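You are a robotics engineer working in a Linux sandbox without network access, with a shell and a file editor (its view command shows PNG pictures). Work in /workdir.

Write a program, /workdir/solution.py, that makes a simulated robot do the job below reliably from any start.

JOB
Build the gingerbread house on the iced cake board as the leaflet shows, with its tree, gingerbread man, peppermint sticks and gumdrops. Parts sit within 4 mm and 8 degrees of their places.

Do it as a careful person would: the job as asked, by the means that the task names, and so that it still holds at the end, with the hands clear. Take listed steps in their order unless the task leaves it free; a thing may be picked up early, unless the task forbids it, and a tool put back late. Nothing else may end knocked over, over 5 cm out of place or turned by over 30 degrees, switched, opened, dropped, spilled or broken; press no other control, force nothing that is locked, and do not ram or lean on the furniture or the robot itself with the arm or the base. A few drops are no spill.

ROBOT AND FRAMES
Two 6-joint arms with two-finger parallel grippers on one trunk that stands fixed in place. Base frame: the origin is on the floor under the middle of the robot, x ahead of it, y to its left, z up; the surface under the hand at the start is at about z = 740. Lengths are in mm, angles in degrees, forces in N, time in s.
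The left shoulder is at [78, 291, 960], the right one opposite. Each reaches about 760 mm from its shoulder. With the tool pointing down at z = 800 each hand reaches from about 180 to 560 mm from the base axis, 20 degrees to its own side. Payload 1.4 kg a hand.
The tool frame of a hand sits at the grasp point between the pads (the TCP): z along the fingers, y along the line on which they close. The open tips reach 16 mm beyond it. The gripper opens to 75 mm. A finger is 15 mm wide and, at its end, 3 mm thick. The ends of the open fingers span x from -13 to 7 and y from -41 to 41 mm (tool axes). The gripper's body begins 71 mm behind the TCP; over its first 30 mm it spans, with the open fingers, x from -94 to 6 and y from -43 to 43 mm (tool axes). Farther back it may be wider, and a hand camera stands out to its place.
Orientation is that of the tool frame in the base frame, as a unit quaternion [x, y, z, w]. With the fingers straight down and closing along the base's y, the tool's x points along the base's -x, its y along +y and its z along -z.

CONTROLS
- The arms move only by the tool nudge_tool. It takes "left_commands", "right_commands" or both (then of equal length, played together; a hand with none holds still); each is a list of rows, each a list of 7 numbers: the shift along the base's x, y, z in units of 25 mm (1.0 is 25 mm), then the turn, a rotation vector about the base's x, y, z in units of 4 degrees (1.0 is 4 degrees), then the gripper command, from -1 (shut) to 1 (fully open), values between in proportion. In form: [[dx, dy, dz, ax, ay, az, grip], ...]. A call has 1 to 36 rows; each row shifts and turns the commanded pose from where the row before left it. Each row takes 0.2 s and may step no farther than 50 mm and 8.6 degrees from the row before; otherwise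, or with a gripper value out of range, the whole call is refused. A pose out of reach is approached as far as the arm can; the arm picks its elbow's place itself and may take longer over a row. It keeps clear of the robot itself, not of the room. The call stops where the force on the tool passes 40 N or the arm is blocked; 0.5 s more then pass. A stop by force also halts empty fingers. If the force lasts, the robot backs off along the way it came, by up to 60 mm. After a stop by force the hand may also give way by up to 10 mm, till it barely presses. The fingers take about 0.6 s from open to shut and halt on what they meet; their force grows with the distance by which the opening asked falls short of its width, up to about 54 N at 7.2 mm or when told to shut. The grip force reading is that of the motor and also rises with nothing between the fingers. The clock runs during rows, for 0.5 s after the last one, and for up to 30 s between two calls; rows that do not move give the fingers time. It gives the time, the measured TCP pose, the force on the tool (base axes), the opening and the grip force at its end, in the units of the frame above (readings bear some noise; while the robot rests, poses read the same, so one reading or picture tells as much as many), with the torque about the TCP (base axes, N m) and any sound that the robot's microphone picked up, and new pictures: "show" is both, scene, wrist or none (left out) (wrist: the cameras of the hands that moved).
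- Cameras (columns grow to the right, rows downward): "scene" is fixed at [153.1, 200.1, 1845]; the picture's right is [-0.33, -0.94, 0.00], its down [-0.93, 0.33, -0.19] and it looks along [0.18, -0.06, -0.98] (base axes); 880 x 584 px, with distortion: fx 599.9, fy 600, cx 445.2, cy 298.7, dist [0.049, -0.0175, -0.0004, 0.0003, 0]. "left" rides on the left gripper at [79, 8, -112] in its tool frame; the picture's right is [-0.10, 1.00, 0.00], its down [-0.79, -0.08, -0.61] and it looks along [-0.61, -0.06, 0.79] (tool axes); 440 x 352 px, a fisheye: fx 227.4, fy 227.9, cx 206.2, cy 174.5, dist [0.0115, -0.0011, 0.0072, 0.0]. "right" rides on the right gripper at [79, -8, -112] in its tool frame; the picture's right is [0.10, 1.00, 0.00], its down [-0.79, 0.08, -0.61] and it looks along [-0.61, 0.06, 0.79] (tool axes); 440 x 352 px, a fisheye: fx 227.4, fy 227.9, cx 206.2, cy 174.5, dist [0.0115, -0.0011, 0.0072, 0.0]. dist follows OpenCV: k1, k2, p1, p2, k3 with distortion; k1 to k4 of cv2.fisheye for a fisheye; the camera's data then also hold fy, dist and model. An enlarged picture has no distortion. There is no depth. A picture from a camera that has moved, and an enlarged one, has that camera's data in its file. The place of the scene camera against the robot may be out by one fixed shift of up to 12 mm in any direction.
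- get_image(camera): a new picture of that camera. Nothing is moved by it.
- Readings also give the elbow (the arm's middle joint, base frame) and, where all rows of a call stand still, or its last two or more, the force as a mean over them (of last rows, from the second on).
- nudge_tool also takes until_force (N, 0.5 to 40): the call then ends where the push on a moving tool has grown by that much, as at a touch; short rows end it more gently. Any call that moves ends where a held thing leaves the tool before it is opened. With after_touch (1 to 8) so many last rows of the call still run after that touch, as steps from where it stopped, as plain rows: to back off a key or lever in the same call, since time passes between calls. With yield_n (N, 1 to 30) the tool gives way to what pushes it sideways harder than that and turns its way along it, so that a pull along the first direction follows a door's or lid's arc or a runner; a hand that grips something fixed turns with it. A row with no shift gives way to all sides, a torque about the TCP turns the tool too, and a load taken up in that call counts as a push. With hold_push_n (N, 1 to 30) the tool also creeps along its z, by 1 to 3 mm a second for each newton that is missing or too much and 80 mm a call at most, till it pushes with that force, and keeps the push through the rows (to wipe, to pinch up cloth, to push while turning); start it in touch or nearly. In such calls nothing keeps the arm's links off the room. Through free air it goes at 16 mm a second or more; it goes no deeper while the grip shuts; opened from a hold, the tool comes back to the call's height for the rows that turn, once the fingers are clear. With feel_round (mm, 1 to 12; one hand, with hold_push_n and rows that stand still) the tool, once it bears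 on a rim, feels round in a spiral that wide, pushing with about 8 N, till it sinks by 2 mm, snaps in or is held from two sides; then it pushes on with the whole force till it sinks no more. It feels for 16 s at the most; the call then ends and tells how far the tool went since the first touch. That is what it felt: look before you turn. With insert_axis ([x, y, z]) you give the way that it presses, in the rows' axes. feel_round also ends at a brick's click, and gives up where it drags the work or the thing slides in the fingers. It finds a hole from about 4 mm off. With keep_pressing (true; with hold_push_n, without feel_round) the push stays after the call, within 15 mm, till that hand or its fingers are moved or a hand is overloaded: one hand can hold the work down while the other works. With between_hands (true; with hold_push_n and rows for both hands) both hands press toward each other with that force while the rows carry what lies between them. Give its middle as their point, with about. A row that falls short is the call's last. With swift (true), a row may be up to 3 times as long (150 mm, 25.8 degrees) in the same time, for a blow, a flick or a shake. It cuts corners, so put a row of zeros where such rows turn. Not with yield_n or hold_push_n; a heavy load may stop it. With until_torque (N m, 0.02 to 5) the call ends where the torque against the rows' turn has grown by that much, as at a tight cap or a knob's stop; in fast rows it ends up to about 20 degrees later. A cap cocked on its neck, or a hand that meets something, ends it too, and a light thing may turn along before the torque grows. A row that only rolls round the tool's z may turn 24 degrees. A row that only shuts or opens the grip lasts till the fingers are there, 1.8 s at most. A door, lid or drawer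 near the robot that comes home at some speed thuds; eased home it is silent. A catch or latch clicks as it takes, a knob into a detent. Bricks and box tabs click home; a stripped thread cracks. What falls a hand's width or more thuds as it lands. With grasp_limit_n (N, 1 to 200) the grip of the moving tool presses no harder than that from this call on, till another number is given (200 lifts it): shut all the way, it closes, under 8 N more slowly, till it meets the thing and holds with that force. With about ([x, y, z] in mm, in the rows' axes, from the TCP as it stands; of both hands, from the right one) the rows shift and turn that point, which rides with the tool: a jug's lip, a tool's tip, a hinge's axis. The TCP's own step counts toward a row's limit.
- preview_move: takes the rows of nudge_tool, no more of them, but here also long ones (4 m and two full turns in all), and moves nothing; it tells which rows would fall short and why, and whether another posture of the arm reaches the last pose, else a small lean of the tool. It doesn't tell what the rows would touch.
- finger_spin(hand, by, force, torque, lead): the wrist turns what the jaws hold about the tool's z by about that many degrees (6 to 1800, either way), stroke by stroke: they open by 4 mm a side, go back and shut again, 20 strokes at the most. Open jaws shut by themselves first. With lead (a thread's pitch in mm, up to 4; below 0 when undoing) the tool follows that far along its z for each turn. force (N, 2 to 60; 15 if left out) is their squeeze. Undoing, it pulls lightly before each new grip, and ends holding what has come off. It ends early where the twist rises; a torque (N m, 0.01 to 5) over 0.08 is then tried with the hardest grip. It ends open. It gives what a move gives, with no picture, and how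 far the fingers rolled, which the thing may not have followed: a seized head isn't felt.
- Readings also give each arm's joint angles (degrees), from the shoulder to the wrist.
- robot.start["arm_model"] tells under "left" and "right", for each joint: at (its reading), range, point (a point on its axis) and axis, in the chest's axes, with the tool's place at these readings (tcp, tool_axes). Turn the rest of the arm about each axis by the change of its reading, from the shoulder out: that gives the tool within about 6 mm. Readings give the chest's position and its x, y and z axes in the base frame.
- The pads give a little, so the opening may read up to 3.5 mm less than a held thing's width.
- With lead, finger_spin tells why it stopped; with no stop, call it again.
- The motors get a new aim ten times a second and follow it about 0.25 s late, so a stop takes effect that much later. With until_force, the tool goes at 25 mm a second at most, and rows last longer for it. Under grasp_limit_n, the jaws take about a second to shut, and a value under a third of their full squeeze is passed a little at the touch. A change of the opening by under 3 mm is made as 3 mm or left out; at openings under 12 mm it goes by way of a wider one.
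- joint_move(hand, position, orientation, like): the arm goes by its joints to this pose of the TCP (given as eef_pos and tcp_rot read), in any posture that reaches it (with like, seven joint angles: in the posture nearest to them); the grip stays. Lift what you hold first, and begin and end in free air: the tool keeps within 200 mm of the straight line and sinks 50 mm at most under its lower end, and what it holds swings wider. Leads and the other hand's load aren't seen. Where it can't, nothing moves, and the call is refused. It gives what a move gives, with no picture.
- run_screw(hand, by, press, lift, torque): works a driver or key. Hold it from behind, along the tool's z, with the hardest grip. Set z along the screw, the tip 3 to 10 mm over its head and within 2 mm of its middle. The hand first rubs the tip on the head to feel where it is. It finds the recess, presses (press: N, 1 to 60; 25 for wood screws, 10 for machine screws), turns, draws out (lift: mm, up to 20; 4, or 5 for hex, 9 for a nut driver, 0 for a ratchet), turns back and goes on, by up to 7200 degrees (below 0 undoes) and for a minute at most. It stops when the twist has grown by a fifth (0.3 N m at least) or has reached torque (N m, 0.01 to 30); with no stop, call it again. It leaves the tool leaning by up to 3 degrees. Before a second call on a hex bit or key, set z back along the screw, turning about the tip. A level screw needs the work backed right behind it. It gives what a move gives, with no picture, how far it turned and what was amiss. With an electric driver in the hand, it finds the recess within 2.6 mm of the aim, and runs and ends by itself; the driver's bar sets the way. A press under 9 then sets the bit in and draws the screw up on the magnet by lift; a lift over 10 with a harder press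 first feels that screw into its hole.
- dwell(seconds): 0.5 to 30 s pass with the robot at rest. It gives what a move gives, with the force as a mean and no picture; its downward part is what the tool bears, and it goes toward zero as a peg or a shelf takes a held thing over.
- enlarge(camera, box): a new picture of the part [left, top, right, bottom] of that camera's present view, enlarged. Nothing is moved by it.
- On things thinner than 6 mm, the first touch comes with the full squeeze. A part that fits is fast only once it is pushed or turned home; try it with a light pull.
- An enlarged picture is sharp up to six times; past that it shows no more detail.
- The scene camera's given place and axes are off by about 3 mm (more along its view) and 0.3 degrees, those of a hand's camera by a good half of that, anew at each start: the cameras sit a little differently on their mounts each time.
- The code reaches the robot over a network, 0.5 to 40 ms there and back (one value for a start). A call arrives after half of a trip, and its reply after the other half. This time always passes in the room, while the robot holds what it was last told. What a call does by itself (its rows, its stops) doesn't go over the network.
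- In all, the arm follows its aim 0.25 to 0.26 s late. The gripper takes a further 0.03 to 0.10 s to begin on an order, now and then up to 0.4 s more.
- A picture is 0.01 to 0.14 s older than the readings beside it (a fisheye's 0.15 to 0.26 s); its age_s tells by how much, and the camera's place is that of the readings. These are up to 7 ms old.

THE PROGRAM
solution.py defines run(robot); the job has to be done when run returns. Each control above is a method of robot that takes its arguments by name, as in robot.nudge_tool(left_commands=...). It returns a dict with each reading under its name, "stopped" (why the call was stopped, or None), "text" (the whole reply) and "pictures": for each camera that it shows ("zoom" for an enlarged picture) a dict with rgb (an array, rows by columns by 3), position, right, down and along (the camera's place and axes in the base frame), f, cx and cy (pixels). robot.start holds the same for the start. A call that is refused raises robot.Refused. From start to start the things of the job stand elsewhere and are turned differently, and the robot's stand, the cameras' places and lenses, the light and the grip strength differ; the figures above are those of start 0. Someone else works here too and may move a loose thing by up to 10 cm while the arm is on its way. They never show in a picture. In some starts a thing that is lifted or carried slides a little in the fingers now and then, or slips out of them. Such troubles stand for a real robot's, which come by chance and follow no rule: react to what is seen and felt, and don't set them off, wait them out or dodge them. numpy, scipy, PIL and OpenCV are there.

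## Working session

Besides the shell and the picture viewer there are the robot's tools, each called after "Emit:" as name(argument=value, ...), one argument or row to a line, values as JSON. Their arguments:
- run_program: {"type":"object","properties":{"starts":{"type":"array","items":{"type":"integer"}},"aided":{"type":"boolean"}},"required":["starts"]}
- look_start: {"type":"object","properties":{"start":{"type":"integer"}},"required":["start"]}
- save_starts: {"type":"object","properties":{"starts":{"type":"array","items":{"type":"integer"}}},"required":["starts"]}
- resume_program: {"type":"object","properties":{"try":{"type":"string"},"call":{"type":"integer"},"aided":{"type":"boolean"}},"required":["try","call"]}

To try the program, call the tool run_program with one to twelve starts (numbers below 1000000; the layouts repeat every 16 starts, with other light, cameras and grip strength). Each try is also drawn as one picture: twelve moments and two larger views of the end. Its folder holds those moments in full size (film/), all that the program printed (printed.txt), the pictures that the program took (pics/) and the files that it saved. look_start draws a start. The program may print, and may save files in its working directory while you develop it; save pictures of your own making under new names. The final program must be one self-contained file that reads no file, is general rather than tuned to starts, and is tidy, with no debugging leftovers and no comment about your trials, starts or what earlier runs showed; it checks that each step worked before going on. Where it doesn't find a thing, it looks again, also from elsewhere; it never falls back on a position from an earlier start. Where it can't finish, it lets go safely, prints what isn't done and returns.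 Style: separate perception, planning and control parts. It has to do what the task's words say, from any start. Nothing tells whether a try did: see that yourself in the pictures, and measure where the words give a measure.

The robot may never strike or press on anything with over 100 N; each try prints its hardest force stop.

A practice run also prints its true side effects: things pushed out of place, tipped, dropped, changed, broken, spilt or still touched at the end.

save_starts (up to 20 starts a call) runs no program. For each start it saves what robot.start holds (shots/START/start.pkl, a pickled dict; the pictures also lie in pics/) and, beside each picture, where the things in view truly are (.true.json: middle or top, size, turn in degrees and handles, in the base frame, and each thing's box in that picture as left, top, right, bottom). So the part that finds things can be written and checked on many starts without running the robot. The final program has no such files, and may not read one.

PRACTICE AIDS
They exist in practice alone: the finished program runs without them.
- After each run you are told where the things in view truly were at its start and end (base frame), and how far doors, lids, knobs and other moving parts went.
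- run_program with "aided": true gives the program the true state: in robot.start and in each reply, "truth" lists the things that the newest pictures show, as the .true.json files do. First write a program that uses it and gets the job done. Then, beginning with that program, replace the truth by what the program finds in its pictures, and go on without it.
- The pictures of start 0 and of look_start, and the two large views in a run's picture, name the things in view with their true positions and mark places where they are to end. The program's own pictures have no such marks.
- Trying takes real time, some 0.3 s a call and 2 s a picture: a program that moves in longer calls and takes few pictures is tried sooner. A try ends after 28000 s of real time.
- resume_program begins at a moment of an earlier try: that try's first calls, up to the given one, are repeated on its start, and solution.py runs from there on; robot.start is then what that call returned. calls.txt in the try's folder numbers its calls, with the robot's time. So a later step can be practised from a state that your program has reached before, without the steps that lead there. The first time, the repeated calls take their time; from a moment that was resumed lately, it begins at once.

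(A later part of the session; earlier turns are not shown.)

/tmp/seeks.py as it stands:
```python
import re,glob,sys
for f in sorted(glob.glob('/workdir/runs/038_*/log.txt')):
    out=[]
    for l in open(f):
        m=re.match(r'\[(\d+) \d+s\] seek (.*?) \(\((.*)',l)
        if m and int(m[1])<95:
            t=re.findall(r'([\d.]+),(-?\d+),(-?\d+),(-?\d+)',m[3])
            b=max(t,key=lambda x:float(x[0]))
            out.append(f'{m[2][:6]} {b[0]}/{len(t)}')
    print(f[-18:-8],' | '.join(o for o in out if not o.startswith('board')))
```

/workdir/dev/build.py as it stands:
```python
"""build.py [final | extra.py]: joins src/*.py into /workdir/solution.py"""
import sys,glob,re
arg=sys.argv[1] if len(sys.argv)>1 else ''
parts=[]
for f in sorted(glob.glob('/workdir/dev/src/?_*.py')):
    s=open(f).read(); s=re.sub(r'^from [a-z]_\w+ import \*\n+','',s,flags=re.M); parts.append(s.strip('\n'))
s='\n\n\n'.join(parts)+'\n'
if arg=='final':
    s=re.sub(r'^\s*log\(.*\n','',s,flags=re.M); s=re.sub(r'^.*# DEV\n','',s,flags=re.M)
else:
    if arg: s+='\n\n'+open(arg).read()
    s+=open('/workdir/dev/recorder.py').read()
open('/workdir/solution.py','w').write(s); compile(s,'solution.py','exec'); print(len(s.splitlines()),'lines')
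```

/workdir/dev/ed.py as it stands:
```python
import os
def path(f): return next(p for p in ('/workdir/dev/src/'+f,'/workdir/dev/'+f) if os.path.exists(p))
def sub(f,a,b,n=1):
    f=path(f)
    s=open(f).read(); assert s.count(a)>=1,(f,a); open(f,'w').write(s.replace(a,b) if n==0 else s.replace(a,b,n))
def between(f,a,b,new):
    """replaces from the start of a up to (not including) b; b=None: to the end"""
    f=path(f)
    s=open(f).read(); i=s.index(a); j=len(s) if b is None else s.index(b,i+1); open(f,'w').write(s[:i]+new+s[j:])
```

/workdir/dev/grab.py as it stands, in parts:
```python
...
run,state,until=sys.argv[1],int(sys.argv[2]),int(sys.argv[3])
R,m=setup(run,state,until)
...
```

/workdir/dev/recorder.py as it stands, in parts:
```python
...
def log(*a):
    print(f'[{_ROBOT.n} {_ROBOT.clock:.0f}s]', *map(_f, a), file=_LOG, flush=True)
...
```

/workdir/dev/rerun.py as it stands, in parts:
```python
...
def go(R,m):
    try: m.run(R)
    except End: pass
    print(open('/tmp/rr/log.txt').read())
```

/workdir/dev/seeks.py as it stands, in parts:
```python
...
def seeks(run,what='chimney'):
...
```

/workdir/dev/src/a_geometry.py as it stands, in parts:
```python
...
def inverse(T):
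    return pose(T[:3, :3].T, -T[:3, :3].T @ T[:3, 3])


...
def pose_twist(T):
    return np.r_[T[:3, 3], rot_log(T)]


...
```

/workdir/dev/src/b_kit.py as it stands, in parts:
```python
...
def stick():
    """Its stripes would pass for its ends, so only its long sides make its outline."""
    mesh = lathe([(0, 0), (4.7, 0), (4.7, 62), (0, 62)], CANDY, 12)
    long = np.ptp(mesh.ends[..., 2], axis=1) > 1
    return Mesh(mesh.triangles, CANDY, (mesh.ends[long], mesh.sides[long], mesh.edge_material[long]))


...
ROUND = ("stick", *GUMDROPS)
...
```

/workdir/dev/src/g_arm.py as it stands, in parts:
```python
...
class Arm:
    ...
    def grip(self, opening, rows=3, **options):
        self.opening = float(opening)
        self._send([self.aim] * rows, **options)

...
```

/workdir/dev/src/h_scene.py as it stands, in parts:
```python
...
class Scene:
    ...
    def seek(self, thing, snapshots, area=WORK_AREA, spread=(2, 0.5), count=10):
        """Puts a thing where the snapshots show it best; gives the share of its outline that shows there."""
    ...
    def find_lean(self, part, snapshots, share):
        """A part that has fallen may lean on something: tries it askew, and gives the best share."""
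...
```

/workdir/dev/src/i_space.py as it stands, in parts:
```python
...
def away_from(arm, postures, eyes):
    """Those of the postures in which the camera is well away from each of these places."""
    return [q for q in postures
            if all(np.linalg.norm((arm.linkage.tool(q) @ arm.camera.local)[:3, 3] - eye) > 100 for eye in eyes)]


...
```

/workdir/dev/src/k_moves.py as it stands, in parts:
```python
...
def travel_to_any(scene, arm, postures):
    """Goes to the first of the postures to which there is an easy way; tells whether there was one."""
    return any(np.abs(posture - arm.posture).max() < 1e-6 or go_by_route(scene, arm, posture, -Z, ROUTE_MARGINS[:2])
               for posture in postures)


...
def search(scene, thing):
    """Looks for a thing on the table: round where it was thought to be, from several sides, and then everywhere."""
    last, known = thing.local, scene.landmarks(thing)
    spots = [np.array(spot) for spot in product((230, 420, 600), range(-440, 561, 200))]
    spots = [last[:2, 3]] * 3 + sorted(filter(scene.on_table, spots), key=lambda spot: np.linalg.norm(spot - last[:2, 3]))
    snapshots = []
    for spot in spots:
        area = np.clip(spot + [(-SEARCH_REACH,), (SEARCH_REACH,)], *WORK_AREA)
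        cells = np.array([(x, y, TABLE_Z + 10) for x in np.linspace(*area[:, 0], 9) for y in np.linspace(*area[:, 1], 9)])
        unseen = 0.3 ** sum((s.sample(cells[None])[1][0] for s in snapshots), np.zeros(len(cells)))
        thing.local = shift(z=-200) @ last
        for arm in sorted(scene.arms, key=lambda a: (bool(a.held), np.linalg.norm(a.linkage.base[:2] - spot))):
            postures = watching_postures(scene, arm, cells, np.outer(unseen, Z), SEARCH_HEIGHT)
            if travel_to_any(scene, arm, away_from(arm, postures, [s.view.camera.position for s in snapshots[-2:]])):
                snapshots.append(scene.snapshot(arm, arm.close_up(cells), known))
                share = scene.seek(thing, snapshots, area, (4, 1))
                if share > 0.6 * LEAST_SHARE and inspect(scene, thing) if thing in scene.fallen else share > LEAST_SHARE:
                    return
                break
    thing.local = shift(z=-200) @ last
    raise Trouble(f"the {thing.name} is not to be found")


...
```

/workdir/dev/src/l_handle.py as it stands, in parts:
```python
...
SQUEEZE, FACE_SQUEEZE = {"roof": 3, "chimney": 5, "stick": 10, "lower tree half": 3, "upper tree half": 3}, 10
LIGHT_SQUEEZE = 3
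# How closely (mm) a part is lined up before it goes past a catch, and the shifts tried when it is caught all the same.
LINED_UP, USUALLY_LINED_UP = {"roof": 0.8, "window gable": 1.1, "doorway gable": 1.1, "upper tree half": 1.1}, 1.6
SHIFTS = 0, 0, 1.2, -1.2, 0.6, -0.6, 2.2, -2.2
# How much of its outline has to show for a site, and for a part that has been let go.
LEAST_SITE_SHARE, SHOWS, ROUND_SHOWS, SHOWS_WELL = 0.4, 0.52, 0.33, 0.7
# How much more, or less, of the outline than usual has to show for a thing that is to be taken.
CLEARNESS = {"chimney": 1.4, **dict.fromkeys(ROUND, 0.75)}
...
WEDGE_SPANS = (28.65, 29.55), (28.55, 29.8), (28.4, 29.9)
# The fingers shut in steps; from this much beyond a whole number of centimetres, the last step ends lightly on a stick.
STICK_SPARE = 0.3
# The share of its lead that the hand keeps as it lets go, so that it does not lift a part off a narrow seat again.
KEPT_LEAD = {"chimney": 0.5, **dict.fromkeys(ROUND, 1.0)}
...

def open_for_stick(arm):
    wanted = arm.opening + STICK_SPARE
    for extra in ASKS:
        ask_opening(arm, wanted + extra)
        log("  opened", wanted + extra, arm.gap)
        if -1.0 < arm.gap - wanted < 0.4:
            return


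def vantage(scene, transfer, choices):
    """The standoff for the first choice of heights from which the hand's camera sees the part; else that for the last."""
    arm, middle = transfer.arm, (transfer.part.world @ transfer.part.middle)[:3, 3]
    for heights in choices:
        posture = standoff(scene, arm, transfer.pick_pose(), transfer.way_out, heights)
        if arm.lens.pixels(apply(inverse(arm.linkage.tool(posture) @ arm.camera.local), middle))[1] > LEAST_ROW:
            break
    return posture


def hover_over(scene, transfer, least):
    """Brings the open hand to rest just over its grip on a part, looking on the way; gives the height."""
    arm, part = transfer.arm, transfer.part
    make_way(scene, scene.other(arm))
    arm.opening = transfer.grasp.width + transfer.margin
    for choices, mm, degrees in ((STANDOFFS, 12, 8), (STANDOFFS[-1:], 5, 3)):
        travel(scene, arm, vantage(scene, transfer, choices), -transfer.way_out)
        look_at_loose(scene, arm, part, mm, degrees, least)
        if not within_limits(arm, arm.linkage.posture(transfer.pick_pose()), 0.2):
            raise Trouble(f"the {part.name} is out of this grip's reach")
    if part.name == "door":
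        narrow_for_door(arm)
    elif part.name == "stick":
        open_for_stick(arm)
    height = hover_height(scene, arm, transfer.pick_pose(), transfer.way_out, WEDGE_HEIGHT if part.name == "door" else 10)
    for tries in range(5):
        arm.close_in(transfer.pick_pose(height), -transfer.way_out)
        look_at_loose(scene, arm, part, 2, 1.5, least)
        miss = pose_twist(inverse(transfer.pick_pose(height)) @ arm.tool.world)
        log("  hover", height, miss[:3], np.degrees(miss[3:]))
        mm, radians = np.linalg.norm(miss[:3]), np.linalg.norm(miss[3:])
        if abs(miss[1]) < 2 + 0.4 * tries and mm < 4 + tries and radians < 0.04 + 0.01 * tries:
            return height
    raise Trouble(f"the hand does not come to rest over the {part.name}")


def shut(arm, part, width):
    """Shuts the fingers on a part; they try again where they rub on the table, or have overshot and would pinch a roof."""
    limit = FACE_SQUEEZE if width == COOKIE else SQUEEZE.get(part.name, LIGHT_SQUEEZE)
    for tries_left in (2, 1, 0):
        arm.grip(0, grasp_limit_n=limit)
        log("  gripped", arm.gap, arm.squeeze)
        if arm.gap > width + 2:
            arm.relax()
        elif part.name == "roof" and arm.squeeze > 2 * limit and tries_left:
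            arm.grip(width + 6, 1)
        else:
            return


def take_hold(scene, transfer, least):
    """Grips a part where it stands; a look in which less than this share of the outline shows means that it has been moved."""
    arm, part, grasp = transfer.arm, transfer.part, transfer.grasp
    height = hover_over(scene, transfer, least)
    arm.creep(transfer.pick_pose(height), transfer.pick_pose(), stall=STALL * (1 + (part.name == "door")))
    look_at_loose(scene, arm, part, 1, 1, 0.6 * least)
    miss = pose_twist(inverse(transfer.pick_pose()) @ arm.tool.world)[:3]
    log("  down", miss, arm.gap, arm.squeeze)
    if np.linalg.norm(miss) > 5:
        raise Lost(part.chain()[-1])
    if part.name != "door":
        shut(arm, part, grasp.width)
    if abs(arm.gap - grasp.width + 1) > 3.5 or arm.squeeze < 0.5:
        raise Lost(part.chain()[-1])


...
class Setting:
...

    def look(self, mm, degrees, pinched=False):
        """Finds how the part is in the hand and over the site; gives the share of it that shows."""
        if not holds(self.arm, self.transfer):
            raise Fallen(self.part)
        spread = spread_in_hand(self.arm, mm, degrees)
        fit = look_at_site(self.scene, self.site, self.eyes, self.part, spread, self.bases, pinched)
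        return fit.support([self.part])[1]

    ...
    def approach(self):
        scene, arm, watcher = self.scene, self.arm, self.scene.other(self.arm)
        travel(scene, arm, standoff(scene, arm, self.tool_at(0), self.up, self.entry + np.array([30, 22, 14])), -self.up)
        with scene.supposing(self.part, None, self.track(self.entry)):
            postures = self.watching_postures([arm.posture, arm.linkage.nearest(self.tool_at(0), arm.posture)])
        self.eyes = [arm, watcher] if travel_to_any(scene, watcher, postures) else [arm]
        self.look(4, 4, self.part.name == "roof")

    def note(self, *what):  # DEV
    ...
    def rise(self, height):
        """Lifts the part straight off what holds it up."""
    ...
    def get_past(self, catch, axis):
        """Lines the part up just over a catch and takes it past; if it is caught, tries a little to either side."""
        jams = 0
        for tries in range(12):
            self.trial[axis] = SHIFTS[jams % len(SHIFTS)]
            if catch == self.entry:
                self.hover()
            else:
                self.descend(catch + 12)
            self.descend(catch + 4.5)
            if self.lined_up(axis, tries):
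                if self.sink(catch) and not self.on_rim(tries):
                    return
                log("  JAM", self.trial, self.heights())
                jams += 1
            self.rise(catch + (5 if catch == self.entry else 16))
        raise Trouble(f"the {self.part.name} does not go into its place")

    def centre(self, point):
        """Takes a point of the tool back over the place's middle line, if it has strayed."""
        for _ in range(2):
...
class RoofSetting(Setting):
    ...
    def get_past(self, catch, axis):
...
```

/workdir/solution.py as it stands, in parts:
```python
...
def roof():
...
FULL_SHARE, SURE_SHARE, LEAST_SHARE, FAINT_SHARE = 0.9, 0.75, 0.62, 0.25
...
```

```bash
cd /workdir/dev; grep -n "STATE" ../runs/053_start100/log.txt | head -12; cat rerun.py | head -40; cat > grab2.py <<'E'
exec(open('grab.py').read().split("what=sys.argv[4]")[0])
try: m.run(R)
except End: pass
pickle.dump(out,open(f'/tmp/seek_{run}_roof.pkl','wb')); print(open('/tmp/rr/log.txt').read()[-700:])
E
cat > /tmp/edit20.py <<'E'
import sys; sys.path.insert(0,'/workdir/dev')
from ed import *
f='src/l_handle.py'
sub(f,'''# The fingers shut in steps; from this much beyond a whole number of centimetres, the last step ends lightly on a stick.
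STICK_SPARE = 0.3
''','''# Shutting them can snap a stick. So they are brought near it, and then asked for a little less than its width.
STICK_NEAR, STICK_PINCHES, STICK_SQUEEZES = 12.0, (8.5, 8.5, 7.8, 7.2), (2.5, 15)
''')
between(f,'def open_for_stick(arm):','def vantage(','''def pinch_stick(arm):
    """The fingers may stop short, or overshoot; in the latter case they are told to stay shut, as they press enough."""
    least, most = STICK_SQUEEZES
    for opening in STICK_PINCHES:
        arm.grip(STICK_NEAR + 7, 2, grasp_limit_n=200)
        arm.grip(STICK_NEAR, 2)
        with suppress(Stopped):
            arm.grip(opening, grasp_limit_n=SQUEEZE["stick"])
        if arm.squeeze < most:
            with suppress(Stopped):
                arm.grip(opening)
        log("  pinched", opening, arm.gap, arm.squeeze)
        if arm.squeeze > most:
            arm.grip(0)
        if arm.squeeze > least and arm.gap < STICK_NEAR - 1.5:
            return


''')
sub(f,'''    elif part.name == "stick":
        open_for_stick(arm)
''','')
sub(f,'''    if part.name != "door":
        shut(arm, part, grasp.width)
''','''    if part.name == "stick":
        pinch_stick(arm)
    elif part.name != "door":
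        shut(arm, part, grasp.width)
''')
sub(f,'''        self.eyes = [arm, watcher] if travel_to_any(scene, watcher, postures) else [arm]
        self.look(4, 4, self.part.name == "roof")
''','''        self.eyes, in_hand, stands = [arm], self.part.local, []
        for _ in range(3):
            if travel_to_any(scene, watcher, away_from(watcher, postures, stands)):
                self.eyes, stands = [arm, watcher], [*stands, watcher.camera.position]
            self.part.local = in_hand
            if self.look(4, 4, self.part.name == "roof") > SHOWS_IN_HAND or self.part.name in ROUND:
                return
''')
sub(f,'''# How much of its outline has to show for a site, and for a part that has been let go.
LEAST_SITE_SHARE, SHOWS, ROUND_SHOWS, SHOWS_WELL = 0.4, 0.52, 0.33, 0.7
''','''# How much of its outline has to show for a site, for a part in the hand, and for one that has been let go.
LEAST_SITE_SHARE, SHOWS_IN_HAND, SHOWS, ROUND_SHOWS, SHOWS_WELL = 0.4, 0.48, 0.52, 0.33, 0.7
''')
sub(f,'''SHIFTS = 0, 0, 1.2, -1.2, 0.6, -0.6, 2.2, -2.2
''','''SHIFTS = 0, 0, 1.2, -1.2, 0.6, -0.6, 2.2, -2.2
# A part that has been twisted by this much (degrees) at a catch is taken out again, and set straight in free air.
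MOST_TILT = 3.5
''')
sub(f,'''            self.rise(catch + (5 if catch == self.entry else 16))
''','''            self.rise(catch + (5 if catch == self.entry else 16))
            if catch != self.entry and self.tilt() > MOST_TILT:
                self.rise(self.entry + 5)
                self.get_past(*self.transfer.step.catches[0])
''')
sub(f,'''    def look(self, mm, degrees, pinched=False):
        """Finds how the part is in the hand and over the site''','''    def tilt(self):
        return np.degrees(np.linalg.norm(pose_twist(inverse(self.place) @ self.part.world)[3:5]))

    def look(self, mm, degrees, pinched=False):
        """Finds how the part is in the hand and over the site''')
E
cat ed.py; (time ./py grab2.py 053_start100 $(grep STATE ../runs/053_start100/log.txt | sed 's/\[\([0-9]*\) .*/\1/' | awk '$1<459' | tail -1) 470) 2>&1 | tail -12 | cut -c1-200
```

```text
51:[81 220s] STATE 81 cpu 437.52
111:[146 324s] STATE 146 cpu 476.83
170:[209 415s] STATE 209 cpu 501.04
227:[275 488s] STATE 275 cpu 511.05
299:[354 569s] STATE 354 cpu 522.56
372:[434 656s] STATE 434 cpu 538.48
421:[505 843s] STATE 505 cpu 595.74
534:[612 1003s] STATE 612 cpu 673.09
587:[671 1087s] STATE 671 cpu 691.77
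694:[789 1272s] STATE 789 cpu 732.83
744:[843 1349s] STATE 843 cpu 750.52
796:[897 1424s] STATE 897 cpu 767.50
"""offline replay of a run with its own (or the current) solution.py, from the start or from a checkpoint"""
from replay import *
import importlib.util
def load(path):
    sp=importlib.util.spec_from_file_location('sol',path); m=importlib.util.module_from_spec(sp); sp.loader.exec_module(m); return m
def setup(run,state=None,until=None,own=True):
    R=Replay(run,until); m=load(R.d+'/solution.py' if own else '/workdir/solution.py')
    os.makedirs('/tmp/rr',exist_ok=True); os.chdir('/tmp/rr')
    if state:
        k=max(i for i in range(state+1) if R.c[i][1] in('nudge_tool','dwell'))
        st=dict(R.start); st.update({a:b for a,b in R.c[k][3].items() if a!='pictures'}); R.start=st; R.i=state-1; m.RESUME=f'{R.d}/state_{state}.pkl'
    return R,m
def go(R,m):
    try: m.run(R)
    except End: pass
    print(open('/tmp/rr/log.txt').read())
import os
def path(f): return next(p for p in ('/workdir/dev/src/'+f,'/workdir/dev/'+f) if os.path.exists(p))
def sub(f,a,b,n=1):
    f=path(f)
    s=open(f).read(); assert s.count(a)>=1,(f,a); open(f,'w').write(s.replace(a,b) if n==0 else s.replace(a,b,n))
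def between(f,a,b,new):
    """replaces from the start of a up to (not including) b; b=None: to the end"""
    f=path(f)
    s=open(f).read(); i=s.index(a); j=len(s) if b is None else s.index(b,i+1); open(f,'w').write(s[:i]+new+s[j:])
Setback with the roof: stopped in row 5 (right hand): the held thing left the tool; the commanded pose is now the measured one
and): the held thing left the tool; the commanded pose is now the measured one
[465 718s] seek roof ((0.35,408,25,177,2),(0.32,408,25,-2,2),(0.28,403,-24,177,2),(0.21,406,-15,-2,2),(0.15,393,-1,86,2),(0.15,390,-20,132,2)) 10
[467 725s] seek roof ((0.26,406,27,-3,2),(0.24,409,28,178,2),(0.23,402,-22,177,2),(0.20,407,-23,-3,2),(0.19,406,-26,154,2),(0.18,391,-4,100,2)) 10
[469 731s] seek roof ((0.21,409,28,177,2),(0.21,405,-11,168,2),(0.19,403,-24,156,2),(0.18,409,23,3,2),(0.16,407,-24,-1,2),(0.16,395,17,37,2)) 10
[469 731s]   no route right (26,0.60)
[471 738s] seek roof ((0.27,404,25,-3,2),(0.26,405,26,177,2),(0.26,407,52,177,2),(0.25,405,-10,-1,2),(0.24,412,54,-3,2),(0.23,401,-14,178,2)) 10


real	0m16.626s
user	0m15.708s
sys	0m0.606s
```

```bash
cd /workdir/dev; ./py /tmp/edit20.py; cat > x_sticks.py <<'E'
_orig_leaflet = leaflet
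def leaflet():
    return [_orig_leaflet()[-1]]
E
./py build.py x_sticks.py; ./py lint.py x | tail -5; cat > /tmp/roof.py <<'E'
import sys; sys.path.insert(0,'/workdir/dev')
from seeks import *
for n,S,thing,snaps,a,k,truth in seeks('053_start100','roof')[:3]:
    t=time.time(); share=S.seek(thing,snaps,*a,**k); p0=thing.local[:3,3].round(0)
    s2=S.find_lean(thing,snaps,share)
    print(n,len(snaps),round(share,2),p0,'->',round(s2,2),thing.local[:3,3].round(1),thing.local[:3,2].round(2),round(time.time()-t))
print([t for t in (truth or []) if 'roof' in str(t.get('name'))])
E
(timeout 200 ./py /tmp/roof.py > /tmp/roof.txt 2>&1 &)
```

```text
2930 lines
undefined []
unused []
long lines [2814, 2817, 2826, 2850, 2851, 2861, 2871, 2888, 2889, 2890, 2898, 2899, 2906, 2919]
```

Emit:
run_program(
  starts=[98,109],
  aided=true,
)

```text
start 98: the program ran to its end; ended at 320 s after 202 calls; force stops 0; side effects: none; picture: runs/056_start98/film.png
truly, at the start (base frame, mm): iced cake board middle [460.0, 23.0, 752.0], turned 4.0 degrees; gingerbread wall middle [389.0, 242.0, 779.0], turned -92.0 degrees; doorway gable middle [492.0, 238.0, 801.0], turned -92.0 degrees; tree half middle [513.0, 378.0, 789.0], turned -97.0 degrees; gingerbread roof middle [377.0, -241.0, 752.0], turned -19.0 degrees; gingerbread wall middle [441.0, 240.0, 779.0], turned -92.0 degrees; window gable middle [544.0, 236.0, 801.0], turned -92.0 degrees; tree half middle [564.0, 372.0, 789.0], turned -97.0 degrees; gingerbread roof middle [496.0, -276.0, 752.0], turned -1.0 degrees; gingerbread door cookie middle [409.0, 390.0, 773.0], turned -97.0 degrees; gingerbread man middle [461.0, 384.0, 778.0], turned -97.0 degrees; gingerbread chimney middle [432.0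, -455.0, 763.0], turned -170.0 degrees; peppermint stick middle [603.0, -210.0, 775.0], turned -122.0 degrees; peppermint stick middle [582.0, -245.0, 775.0], turned -122.0 degrees; red gumdrop middle [583.0, -318.0, 750.0], turned -6.0 degrees; green gumdrop middle [449.0, -126.0, 750.0], turned 146.0 degrees
truly, at the end (base frame, mm): iced cake board middle [460.0, 23.0, 752.0], turned 4.0 degrees; gingerbread wall middle [389.0, 242.0, 779.0], turned -92.0 degrees; doorway gable middle [492.0, 238.0, 801.0], turned -92.0 degrees; tree half middle [513.0, 378.0, 789.0], turned -97.0 degrees; gingerbread roof middle [377.0, -241.0, 752.0], turned -19.0 degrees; gingerbread wall middle [441.0, 240.0, 779.0], turned -92.0 degrees; window gable middle [544.0, 236.0, 801.0], turned -92.0 degrees; tree half middle [564.0, 372.0, 789.0], turned -97.0 degrees; gingerbread roof middle [496.0, -276.0, 752.0], turned -1.0 degrees; gingerbread door cookie middle [409.0, 390.0, 773.0], turned -97.0 degrees; gingerbread man middle [461.0, 384.0, 778.0], turned -97.0 degrees; gingerbread chimney middle [432.0, -455.0, 763.0], turned -170.0 degrees; peppermint stick middle [469.0, -66.0, 781.0], turned -36.0 degrees; peppermint stick middle [411.0, -69.0, 781.0], turned -36.0 degrees; red gumdrop middle [583.0, -318.0, 750.0], turned -6.0 degrees; green gumdrop middle [449.0, -126.0, 750.0], turned 146.0 degrees
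The right hand has set the stick.
The right hand has set the stick.
The house is built.

start 109: the program ran to its end; ended at 334 s after 201 calls; force stops 0; side effects: none; picture: runs/056_start109/film.png
truly, at the start (base frame, mm): iced cake board middle [425.0, 20.0, 752.0], turned 8.0 degrees; gingerbread wall middle [343.0, 247.0, 779.0], turned -94.0 degrees; doorway gable middle [447.0, 240.0, 801.0], turned -94.0 degrees; tree half middle [424.0, 438.0, 789.0], turned -61.0 degrees; gingerbread roof middle [340.0, -295.0, 752.0], turned -177.0 degrees; gingerbread wall middle [395.0, 243.0, 779.0], turned -94.0 degrees; window gable middle [499.0, 236.0, 801.0], turned -94.0 degrees; tree half middle [470.0, 463.0, 789.0], turned -61.0 degrees; gingerbread roof middle [465.0, -230.0, 752.0], turned 18.0 degrees; gingerbread door cookie middle [333.0, 388.0, 773.0], turned -61.0 degrees; gingerbread man middle [379.0, 413.0, 778.0], turned -61.0 degrees; gingerbread chimney middle [376.0, -408.0, 763.0], turned -13.0 degrees; peppermint stick middle [563.0, -243.0, 775.0], turned -92.0 degrees; peppermint stick middle [561.0, -283.0, 775.0], turned -92.0 degrees; red gumdrop middle [507.0, -347.0, 750.0], turned -174.0 degrees; green gumdrop middle [559.0, -185.0, 750.0], turned 89.0 degrees
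truly, at the end (base frame, mm): iced cake board middle [425.0, 20.0, 752.0], turned 8.0 degrees; gingerbread wall middle [343.0, 247.0, 779.0], turned -94.0 degrees; doorway gable middle [447.0, 240.0, 801.0], turned -94.0 degrees; tree half middle [424.0, 438.0, 789.0], turned -61.0 degrees; gingerbread roof middle [340.0, -295.0, 752.0], turned -177.0 degrees; gingerbread wall middle [395.0, 243.0, 779.0], turned -94.0 degrees; window gable middle [499.0, 236.0, 801.0], turned -94.0 degrees; tree half middle [470.0, 463.0, 789.0], turned -61.0 degrees; gingerbread roof middle [465.0, -230.0, 752.0], turned 18.0 degrees; gingerbread door cookie middle [333.0, 388.0, 773.0], turned -61.0 degrees; gingerbread man middle [379.0, 413.0, 778.0], turned -61.0 degrees; gingerbread chimney middle [376.0, -408.0, 763.0], turned -13.0 degrees; peppermint stick middle [440.0, -68.0, 781.0], turned -52.0 degrees; peppermint stick middle [382.0, -77.0, 781.0], turned -32.0 degrees; red gumdrop middle [507.0, -347.0, 750.0], turned -174.0 degrees; green gumdrop middle [559.0, -185.0, 750.0], turned 89.0 degrees
The right hand has set the stick.
The right hand has set the stick.
The house is built.
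```

```bash
cd /workdir/dev; cat /tmp/roof.txt | cut -c1-600; grep -h "pinched\|lifted\|INTERR\|SET" ../runs/056_*/log.txt | cut -c1-200; grep -n "def ways_back" -A22 src/j_plan.py
```

```text
Traceback (most recent call last):
  File "/tmp/roof.py", line 3, in <module>
    for n,S,thing,snaps,a,k,truth in seeks('053_start100','roof')[:3]:
                                     ~~~~~^^^^^^^^^^^^^^^^^^^^^^^
  File "/workdir/dev/seeks.py", line 18, in seeks
    s=Snapshot.__new__(Snapshot); s.view=View(list(full(d,C[n])['pictures'].values())[0],Body('camera',T)); s.view.n=n; s.tint=tint; s.free=np.float32(free); snaps.append(s)
                                              ~~~~~~~~~~~~~~~~~~~~~~~~~~~~~~~~~~~~~~~^^^
IndexError: list index out of range
[94 205s]   pinched 8.50 8.80 7.90
[100 211s]   lifted 8.80 8.50
[138 249s]   SET stick [0.7 -0.6 -0.7 -1.0 -0.7 -0.0] (43,0.72) TRUE ([-1.0 -0.0 0.0],-40,0)
[155 280s]   pinched 8.50 9.00 7.20
[160 285s]   lifted 8.90 6.90
[198 320s]   SET stick [1.1 0.1 -0.7 -0.2 1.0 0.1] (41,0.91) TRUE ([-0.3 -1.0 0.0],30,0)
[94 197s]   pinched 8.50 8.80 10.90
[99 202s]   lifted 8.80 11.20
[136 236s]   SET stick [-1.4 0.1 -0.1 -2.2 -0.1 0.2] (71,0.81) TRUE ([-0.5 -1.8 0.0],-40,0)
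[153 262s]   pinched 8.50 9.20 8.20
[160 268s]   lifted 9.20 8.10
[199 305s]   SET stick [0.5 -1.8 -0.9 -0.3 -0.3 -0.2] (85,0.85) TRUE ([-0.9 -0.8 0.0],-40,0)
183:def ways_back(scene, transfer):
184-    """Transfers for a held part that does not go into its place: back to where it was, or else on to the table."""
185-    part, arm, grasp = transfer.part, transfer.arm, transfer.grasp
186-    space = Space(scene, arm, other_postures=[])
187-
188-    def tool_for(way):
189-        return way.step.site.world @ way.place @ inverse(part.local)
190-
191-    def has_room(way):
192-        postures = arm.linkage.posture(raised(tool_for(way), (3, 25), Z))
193-        return within_limits(arm, postures, 0.3).all() and space.clearance(postures, grasp.width + PLACE_MARGIN).min() > -2
194-
195-    ways = [Transfer(part, stop, arm, grasp, 0, place) for stop in table_places(scene, part) for place in stop.places]
196-    ways.sort(key=lambda way: strain(arm, tool_for(way)))
197-    return list(filter(has_room, [transfer.back, *ways] if transfer.back else ways))[:4]
198-
199-
200-def low_over_table(scene, transfer):
201-    """Postures that hold a part just over a clear spot of the table, however it hangs in the fingers."""
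202-    arm, space, load = transfer.arm, Space(scene, transfer.arm, other_postures=[]), load_of(transfer.arm)
203-    poses = [place @ transfer.grasp.local for stop in table_places(scene, transfer.part) for place in stop.places]
204-    postures = (arm.linkage.posture(shift(z=TABLE_Z + 6 - apply(T, load)[:, 2].min()) @ T) for T in poses)
205-    return (q for q in postures if within_limits(arm, q) and space.clearance(q, arm.gap, load)[0] > 3)
```

```bash
cd /workdir/dev; sed -i 's/full(d,C\[n\])/full(d,C[n-1 if what=="roof" else n])/' seeks.py; timeout 60 ./py /tmp/roof.py 2>&1 | cut -c1-700
```

```text
465 1 0.35 [408.  25. 750.] -> 0.93 [402.7  33.6 773.5] [-0.38  0.06 -0.92] 5
467 2 0.26 [406.  27. 750.] -> 0.5 [399.5  33.8 768.8] [ 0.38 -0.05  0.92] 11
469 3 0.21 [409.  28. 750.] -> 0.51 [399.8  34.  768.7] [ 0.38 -0.05  0.92] 16
[{'name': 'gingerbread roof', 'centre': [213.0, -225.0, 752.0], 'size': [82.0, 132.0, 25.0], 'yaw': -7.0, 'tilt': 0, 'foot_top_z': [740.0, 765.0]}, {'name': 'gingerbread roof', 'centre': [404.0, 39.0, 762.0], 'size': [82.0, 132.0, 25.0], 'yaw': 180.0, 'tilt': 158, 'foot_top_z': [732.0, 793.0]}]
```

```bash
cd /workdir/dev; for d in ../runs/050_* ../runs/053_*; do awk '/PLAN/{p=$4} /gripped|lifted/{if(p=="roof") printf "%s%s/%s ", ($3=="lifted"?"L":""), $4, $5} END{print ""}' $d/log.txt; done; sed -n 372,398p ../runs/053_start100/log.txt | grep -v creep | cut -c1-200
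```

```text
19.20/6.50 19.90/3.30 L19.90/2.90 18.90/5.50 L19.00/6.10 
19.00/6.10 19.60/3.40 L19.60/3.60 19.20/6.20 19.20/6.10 19.80/3.70 L19.80/3.50 
19.50/4.90 L19.50/4.90 19.20/6.00 L19.20/5.90 
19.90/3.10 L19.90/3.20 19.40/6.10 20.00/2.40 L20.00/3.40 
19.90/3.10 L19.90/3.20 19.10/4.30 L19.10/4.20 
19.10/6.90 19.30/6.00 L19.30/5.30 18.90/6.50 20.20/2.50 L20.20/2.30 
19.20/6.80 19.20/6.30 19.20/5.10 L19.20/5.60 19.20/6.60 19.20/6.00 L19.20/5.40 
19.20/6.60 20.00/3.60 L20.00/3.60 19.20/6.90 19.20/6.50 19.20/6.10 L19.20/6.00 
19.80/3.40 L19.80/3.80 19.00/7.40 19.20/6.20 19.20/6.30 L19.20/6.20 
19.20/5.50 L19.20/5.80 19.60/5.10 L19.60/5.10 
19.00/6.30 19.40/6.00 L19.40/6.20 19.40/6.60 19.40/5.80 L19.40/5.80 
19.10/6.70 19.80/2.90 L19.80/2.60 19.50/5.00 L19.50/5.00 
19.20/6.90 19.70/3.60 L19.70/2.00 
19.00/6.60 19.20/6.20 19.70/3.70 L19.70/3.30 19.50/5.40 L19.50/5.10 
19.30/6.40 19.90/3.40 L19.90/3.10 19.30/3.50 L19.30/4.10 
19.20/6.30 19.20/6.20 19.20/5.80 L19.20/6.20 20.00/3.70 L20.00/2.70 
19.80/4.80 L19.80/4.30 19.50/5.20 L19.40/5.20 
20.40/2.20 L20.40/2.00 19.20/6.50 19.20/5.40 L19.20/6.30 19.20/6.40 19.20/6.20 19.20/6.00 L19.20/5.70 
19.20/6.60 19.20/5.80 L19.20/5.60 24.40/1.60 19.30/5.90 L19.30/5.80 
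19.20/6.30 20.10/3.20 L19.90/2.90 19.70/5.20 L19.60/4.90 
19.20/6.20 19.20/5.50 L19.20/5.80 19.20/7.00 19.80/3.30 L19.80/3.80 19.20/5.60 L19.20/6.10 
19.20/6.30 19.40/6.00 L19.40/5.50 19.80/4.00 L19.80/4.50 
19.10/6.70 19.80/3.50 L19.80/3.90 18.90/6.80 18.90/6.40 19.60/3.80 L19.60/3.20 
19.00/5.40 L19.00/6.20 19.00/6.50 19.70/3.00 L19.70/3.70 19.20/5.90 L19.20/6.60 
[434 656s] STATE 434 cpu 538.48
[434 656s] PLAN roof right 2.20 0 20.00 [0.1 0.5 -0.9 -0.9 -3.4 22.1] 
[437 671s]   look roof (261,0.98) (261,0.98) hand [-0.4 -0.4 -0.7] thing [-3.9 0.9 -0.0] 0.10
[439 674s]   look roof (239,0.99) (239,0.99) hand [-0.2 -0.3 -0.1] thing [-1.4 -0.1 -0.0] 0.10
[439 674s]   room 39.78
[441 677s]   look roof (230,0.97) (230,0.97) hand [0.2 -0.2 0.4] thing [-0.2 0.0 0.0] 0.00
[441 677s]   hover 10.00 [0.1 0.2 0.4] [-0.0 -0.0 -0.1]
[445 679s]   look roof (225,0.97) (225,0.97) hand [-0.3 -0.3 -0.6] thing [-0.0 0.0 -0.0] 0.00
[445 679s]   down [-0.8 -0.2 -1.0] 40.10 0.10
[446 682s]   gripped 19.20 6.90
[448 684s]   gripped 19.70 3.60
[454 690s]   lifted 19.70 2.00
[455 690s]   in hand (255,0.93) [-0.3 -1.1 -1.1 -0.4 0.5 -1.0]
[458 702s]   pinch [63.1 65.8 70.1 69.5 67.4] 97.25
[458 702s]   board (((152,0.88),(147,0.81))) part [-0.1 0.1 -0.2 -0.2 -0.0 -0.1] hands ((0.94,0.60))
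[458 702s]   room 17.37
[459 706s] INTERRUPTED right stopped in row 5 (right hand): the held thing left the tool; the commanded pose is now the measured one ()
[459 706s] TROUBLE Stopped stopped in row 5 (right hand): the held thing left the tool; the commanded pose is now the measured one
[464 718s] seek roof ((0.35,408,25,177,2),(0.32,408,25,-2,2),(0.28,403,-24,177,2),(0.21,406,-15,-2,2),(0.15,393,-1,86,2),(0.15,390,-20,132,2)) 10
```

```bash
cd /workdir/dev; cat > /tmp/edit21.py <<'E'
import sys; sys.path.insert(0,'/workdir/dev')
from ed import *
f='src/l_handle.py'
sub(f,'''they try again where they rub on the table, or have overshot and would pinch a roof."""''','''they try again where they rub on the table, or hold a roof too loosely or tightly."""''')
sub(f,'''part.name == "roof" and arm.squeeze > 2 * limit and tries_left:''','''part.name == "roof" and not ROOF_SQUEEZES[0] < arm.squeeze < ROOF_SQUEEZES[1] and tries_left:''')
sub(f,'''LIGHT_SQUEEZE = 3
''','''LIGHT_SQUEEZE, ROOF_SQUEEZES = 3, (3.2, 7.2)
''')
f='src/k_moves.py'
sub(f,'''    snapshots = []
    for spot in spots:''','''    snapshots, hint = [], FAINT_SHARE if thing.name == "roof" else 0.6 * LEAST_SHARE
    for spot in spots:''')
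sub(f,'''if share > 0.6 * LEAST_SHARE and inspect''','''if share > hint and inspect''')
E
./py /tmp/edit21.py; cp -r src bak/src_ctx20; ./py build.py final && ./py lint.py x; timeout 100 ./py /tmp/smoke.py 2>&1 | tail -5; grep -n "log(\|DEV\|show(\|true_" ../solution.py | head; grep -n "def pinch_stick" -B1 -A18 ../solution.py
```

```text
2752 lines
undefined []
unused ['run']
long lines []
Traceback (most recent call last):
  File "/tmp/smoke.py", line 14, in <module>
    m.narrow_for_door(a); print(a.gap); a.opening=30; m.open_for_stick(a); print(a.gap,a.opening); a.relax(1.0); a.relax()
                                                      ^^^^^^^^^^^^^^^^
AttributeError: module 'sol' has no attribute 'open_for_stick'
37:def rot_log(R):
68:    return np.r_[T[:3, 3], rot_log(T)]
77:    return np.linalg.norm(A[:3, 3] - B[:3, 3]), np.degrees(np.linalg.norm(rot_log(inverse(A) @ B)))
465:        logs = np.log(cv2.GaussianBlur(self.rgb.astype(np.float32), (0, 0), 0.8) + DARK_LEVEL)
1027:                     *(np.degrees(rot_log(b @ inverse(a))) / ROW_DEGREES).tolist(), 2 * self.opening / WIDEST - 1]
2139-
2140:def pinch_stick(arm):
2141-    """The fingers may stop short, or overshoot; in the latter case they are told to stay shut, as they press enough."""
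2142-    least, most = STICK_SQUEEZES
2143-    for opening in STICK_PINCHES:
2144-        arm.grip(STICK_NEAR + 7, 2, grasp_limit_n=200)
2145-        arm.grip(STICK_NEAR, 2)
2146-        with suppress(Stopped):
2147-            arm.grip(opening, grasp_limit_n=SQUEEZE["stick"])
2148-        if arm.squeeze < most:
2149-            with suppress(Stopped):
2150-                arm.grip(opening)
2151-        if arm.squeeze > most:
2152-            arm.grip(0)
2153-        if arm.squeeze > least and arm.gap < STICK_NEAR - 1.5:
2154-            return
2155-
2156-
2157-def vantage(scene, transfer, choices):
2158-    """The standoff for the first choice of heights from which the hand's camera sees the part; else that for the last."""
```

```bash
cd /workdir/dev; cat > /tmp/edit22.py <<'E'
import sys; sys.path.insert(0,'/workdir/dev')
from ed import *
f='src/l_handle.py'
between(f,'def pinch_stick(arm):','def vantage(','''def pinch_stick(arm):
    """The fingers may stop short, or come open again at the touch; then they try anew."""
    for opening in STICK_PINCHES:
        arm.grip(STICK_NEAR + 7, 2, grasp_limit_n=200)
        arm.grip(STICK_NEAR, 2)
        for options in ({"grasp_limit_n": SQUEEZE["stick"]}, {}):
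            with suppress(Stopped):
                arm.grip(opening, **options)
        log("  pinched", opening, arm.gap, arm.squeeze)
        if arm.squeeze > LEAST_STICK_SQUEEZE and arm.gap < STICK_NEAR - 1.5:
            return


''')
sub(f,'STICK_NEAR, STICK_PINCHES, STICK_SQUEEZES = 12.0, (8.5, 8.5, 7.8, 7.2), (2.5, 15)','STICK_NEAR, STICK_PINCHES, LEAST_STICK_SQUEEZE = 12.0, (8.5, 8.5, 7.8, 7.2), 2.5')
E
./py /tmp/edit22.py; rm -rf bak/src_ctx20; cp -r src bak/src_ctx20; ./py build.py final && ./py lint.py x; sed -i 's/m.open_for_stick(a)/m.pinch_stick(a)/' /tmp/smoke.py; timeout 100 ./py /tmp/smoke.py 2>&1 | tail -5; cp ../solution.py bak/solution_final_a.py; head -40 ../solution.py
```

```text
2747 lines
undefined []
unused ['run']
long lines []
6.199999999999998 7.2
(0, 0, 0) False True
(2.6, 0, 4.3) True False
(1, 0, 4.3) False False
False (0, 0.0)
"""Builds the gingerbread house on the iced cake board.

The hands' cameras find the things by fitting outlines of their known shapes, and the same fits correct where the soft
arms truly are. Each part is taken by the arm and grasp that leave most room, lowered into its seat in short steps
while the other hand watches, let go and checked. A step that fails is undone and tried again in another way.

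Parts of this file: geometry and the kit, perception, planning, control, and the job itself (run, at the end).
Lengths are in mm; angles are in degrees where they are written out, and in radians in postures and twists.
"""
from contextlib import ExitStack, contextmanager, suppress
from copy import copy
from functools import lru_cache
from itertools import product

import cv2
import numpy as np
from scipy.optimize import least_squares, nnls
from scipy.spatial import ConvexHull, cKDTree
from scipy.spatial.transform import Rotation

# ======================================================================================
# Geometry: poses (4 x 4, mm) and meshes
# ======================================================================================

X, Y, Z = np.eye(3)


def unit(v):
    v = np.asarray(v, float)
    return v / np.maximum(np.linalg.norm(v, axis=-1, keepdims=True), 1e-12)


def rot_exp(w):
    return cv2.Rodrigues(np.asarray(w, float))[0]


def rot_log(R):
    return Rotation.from_matrix(R[:3, :3]).as_rotvec()
```

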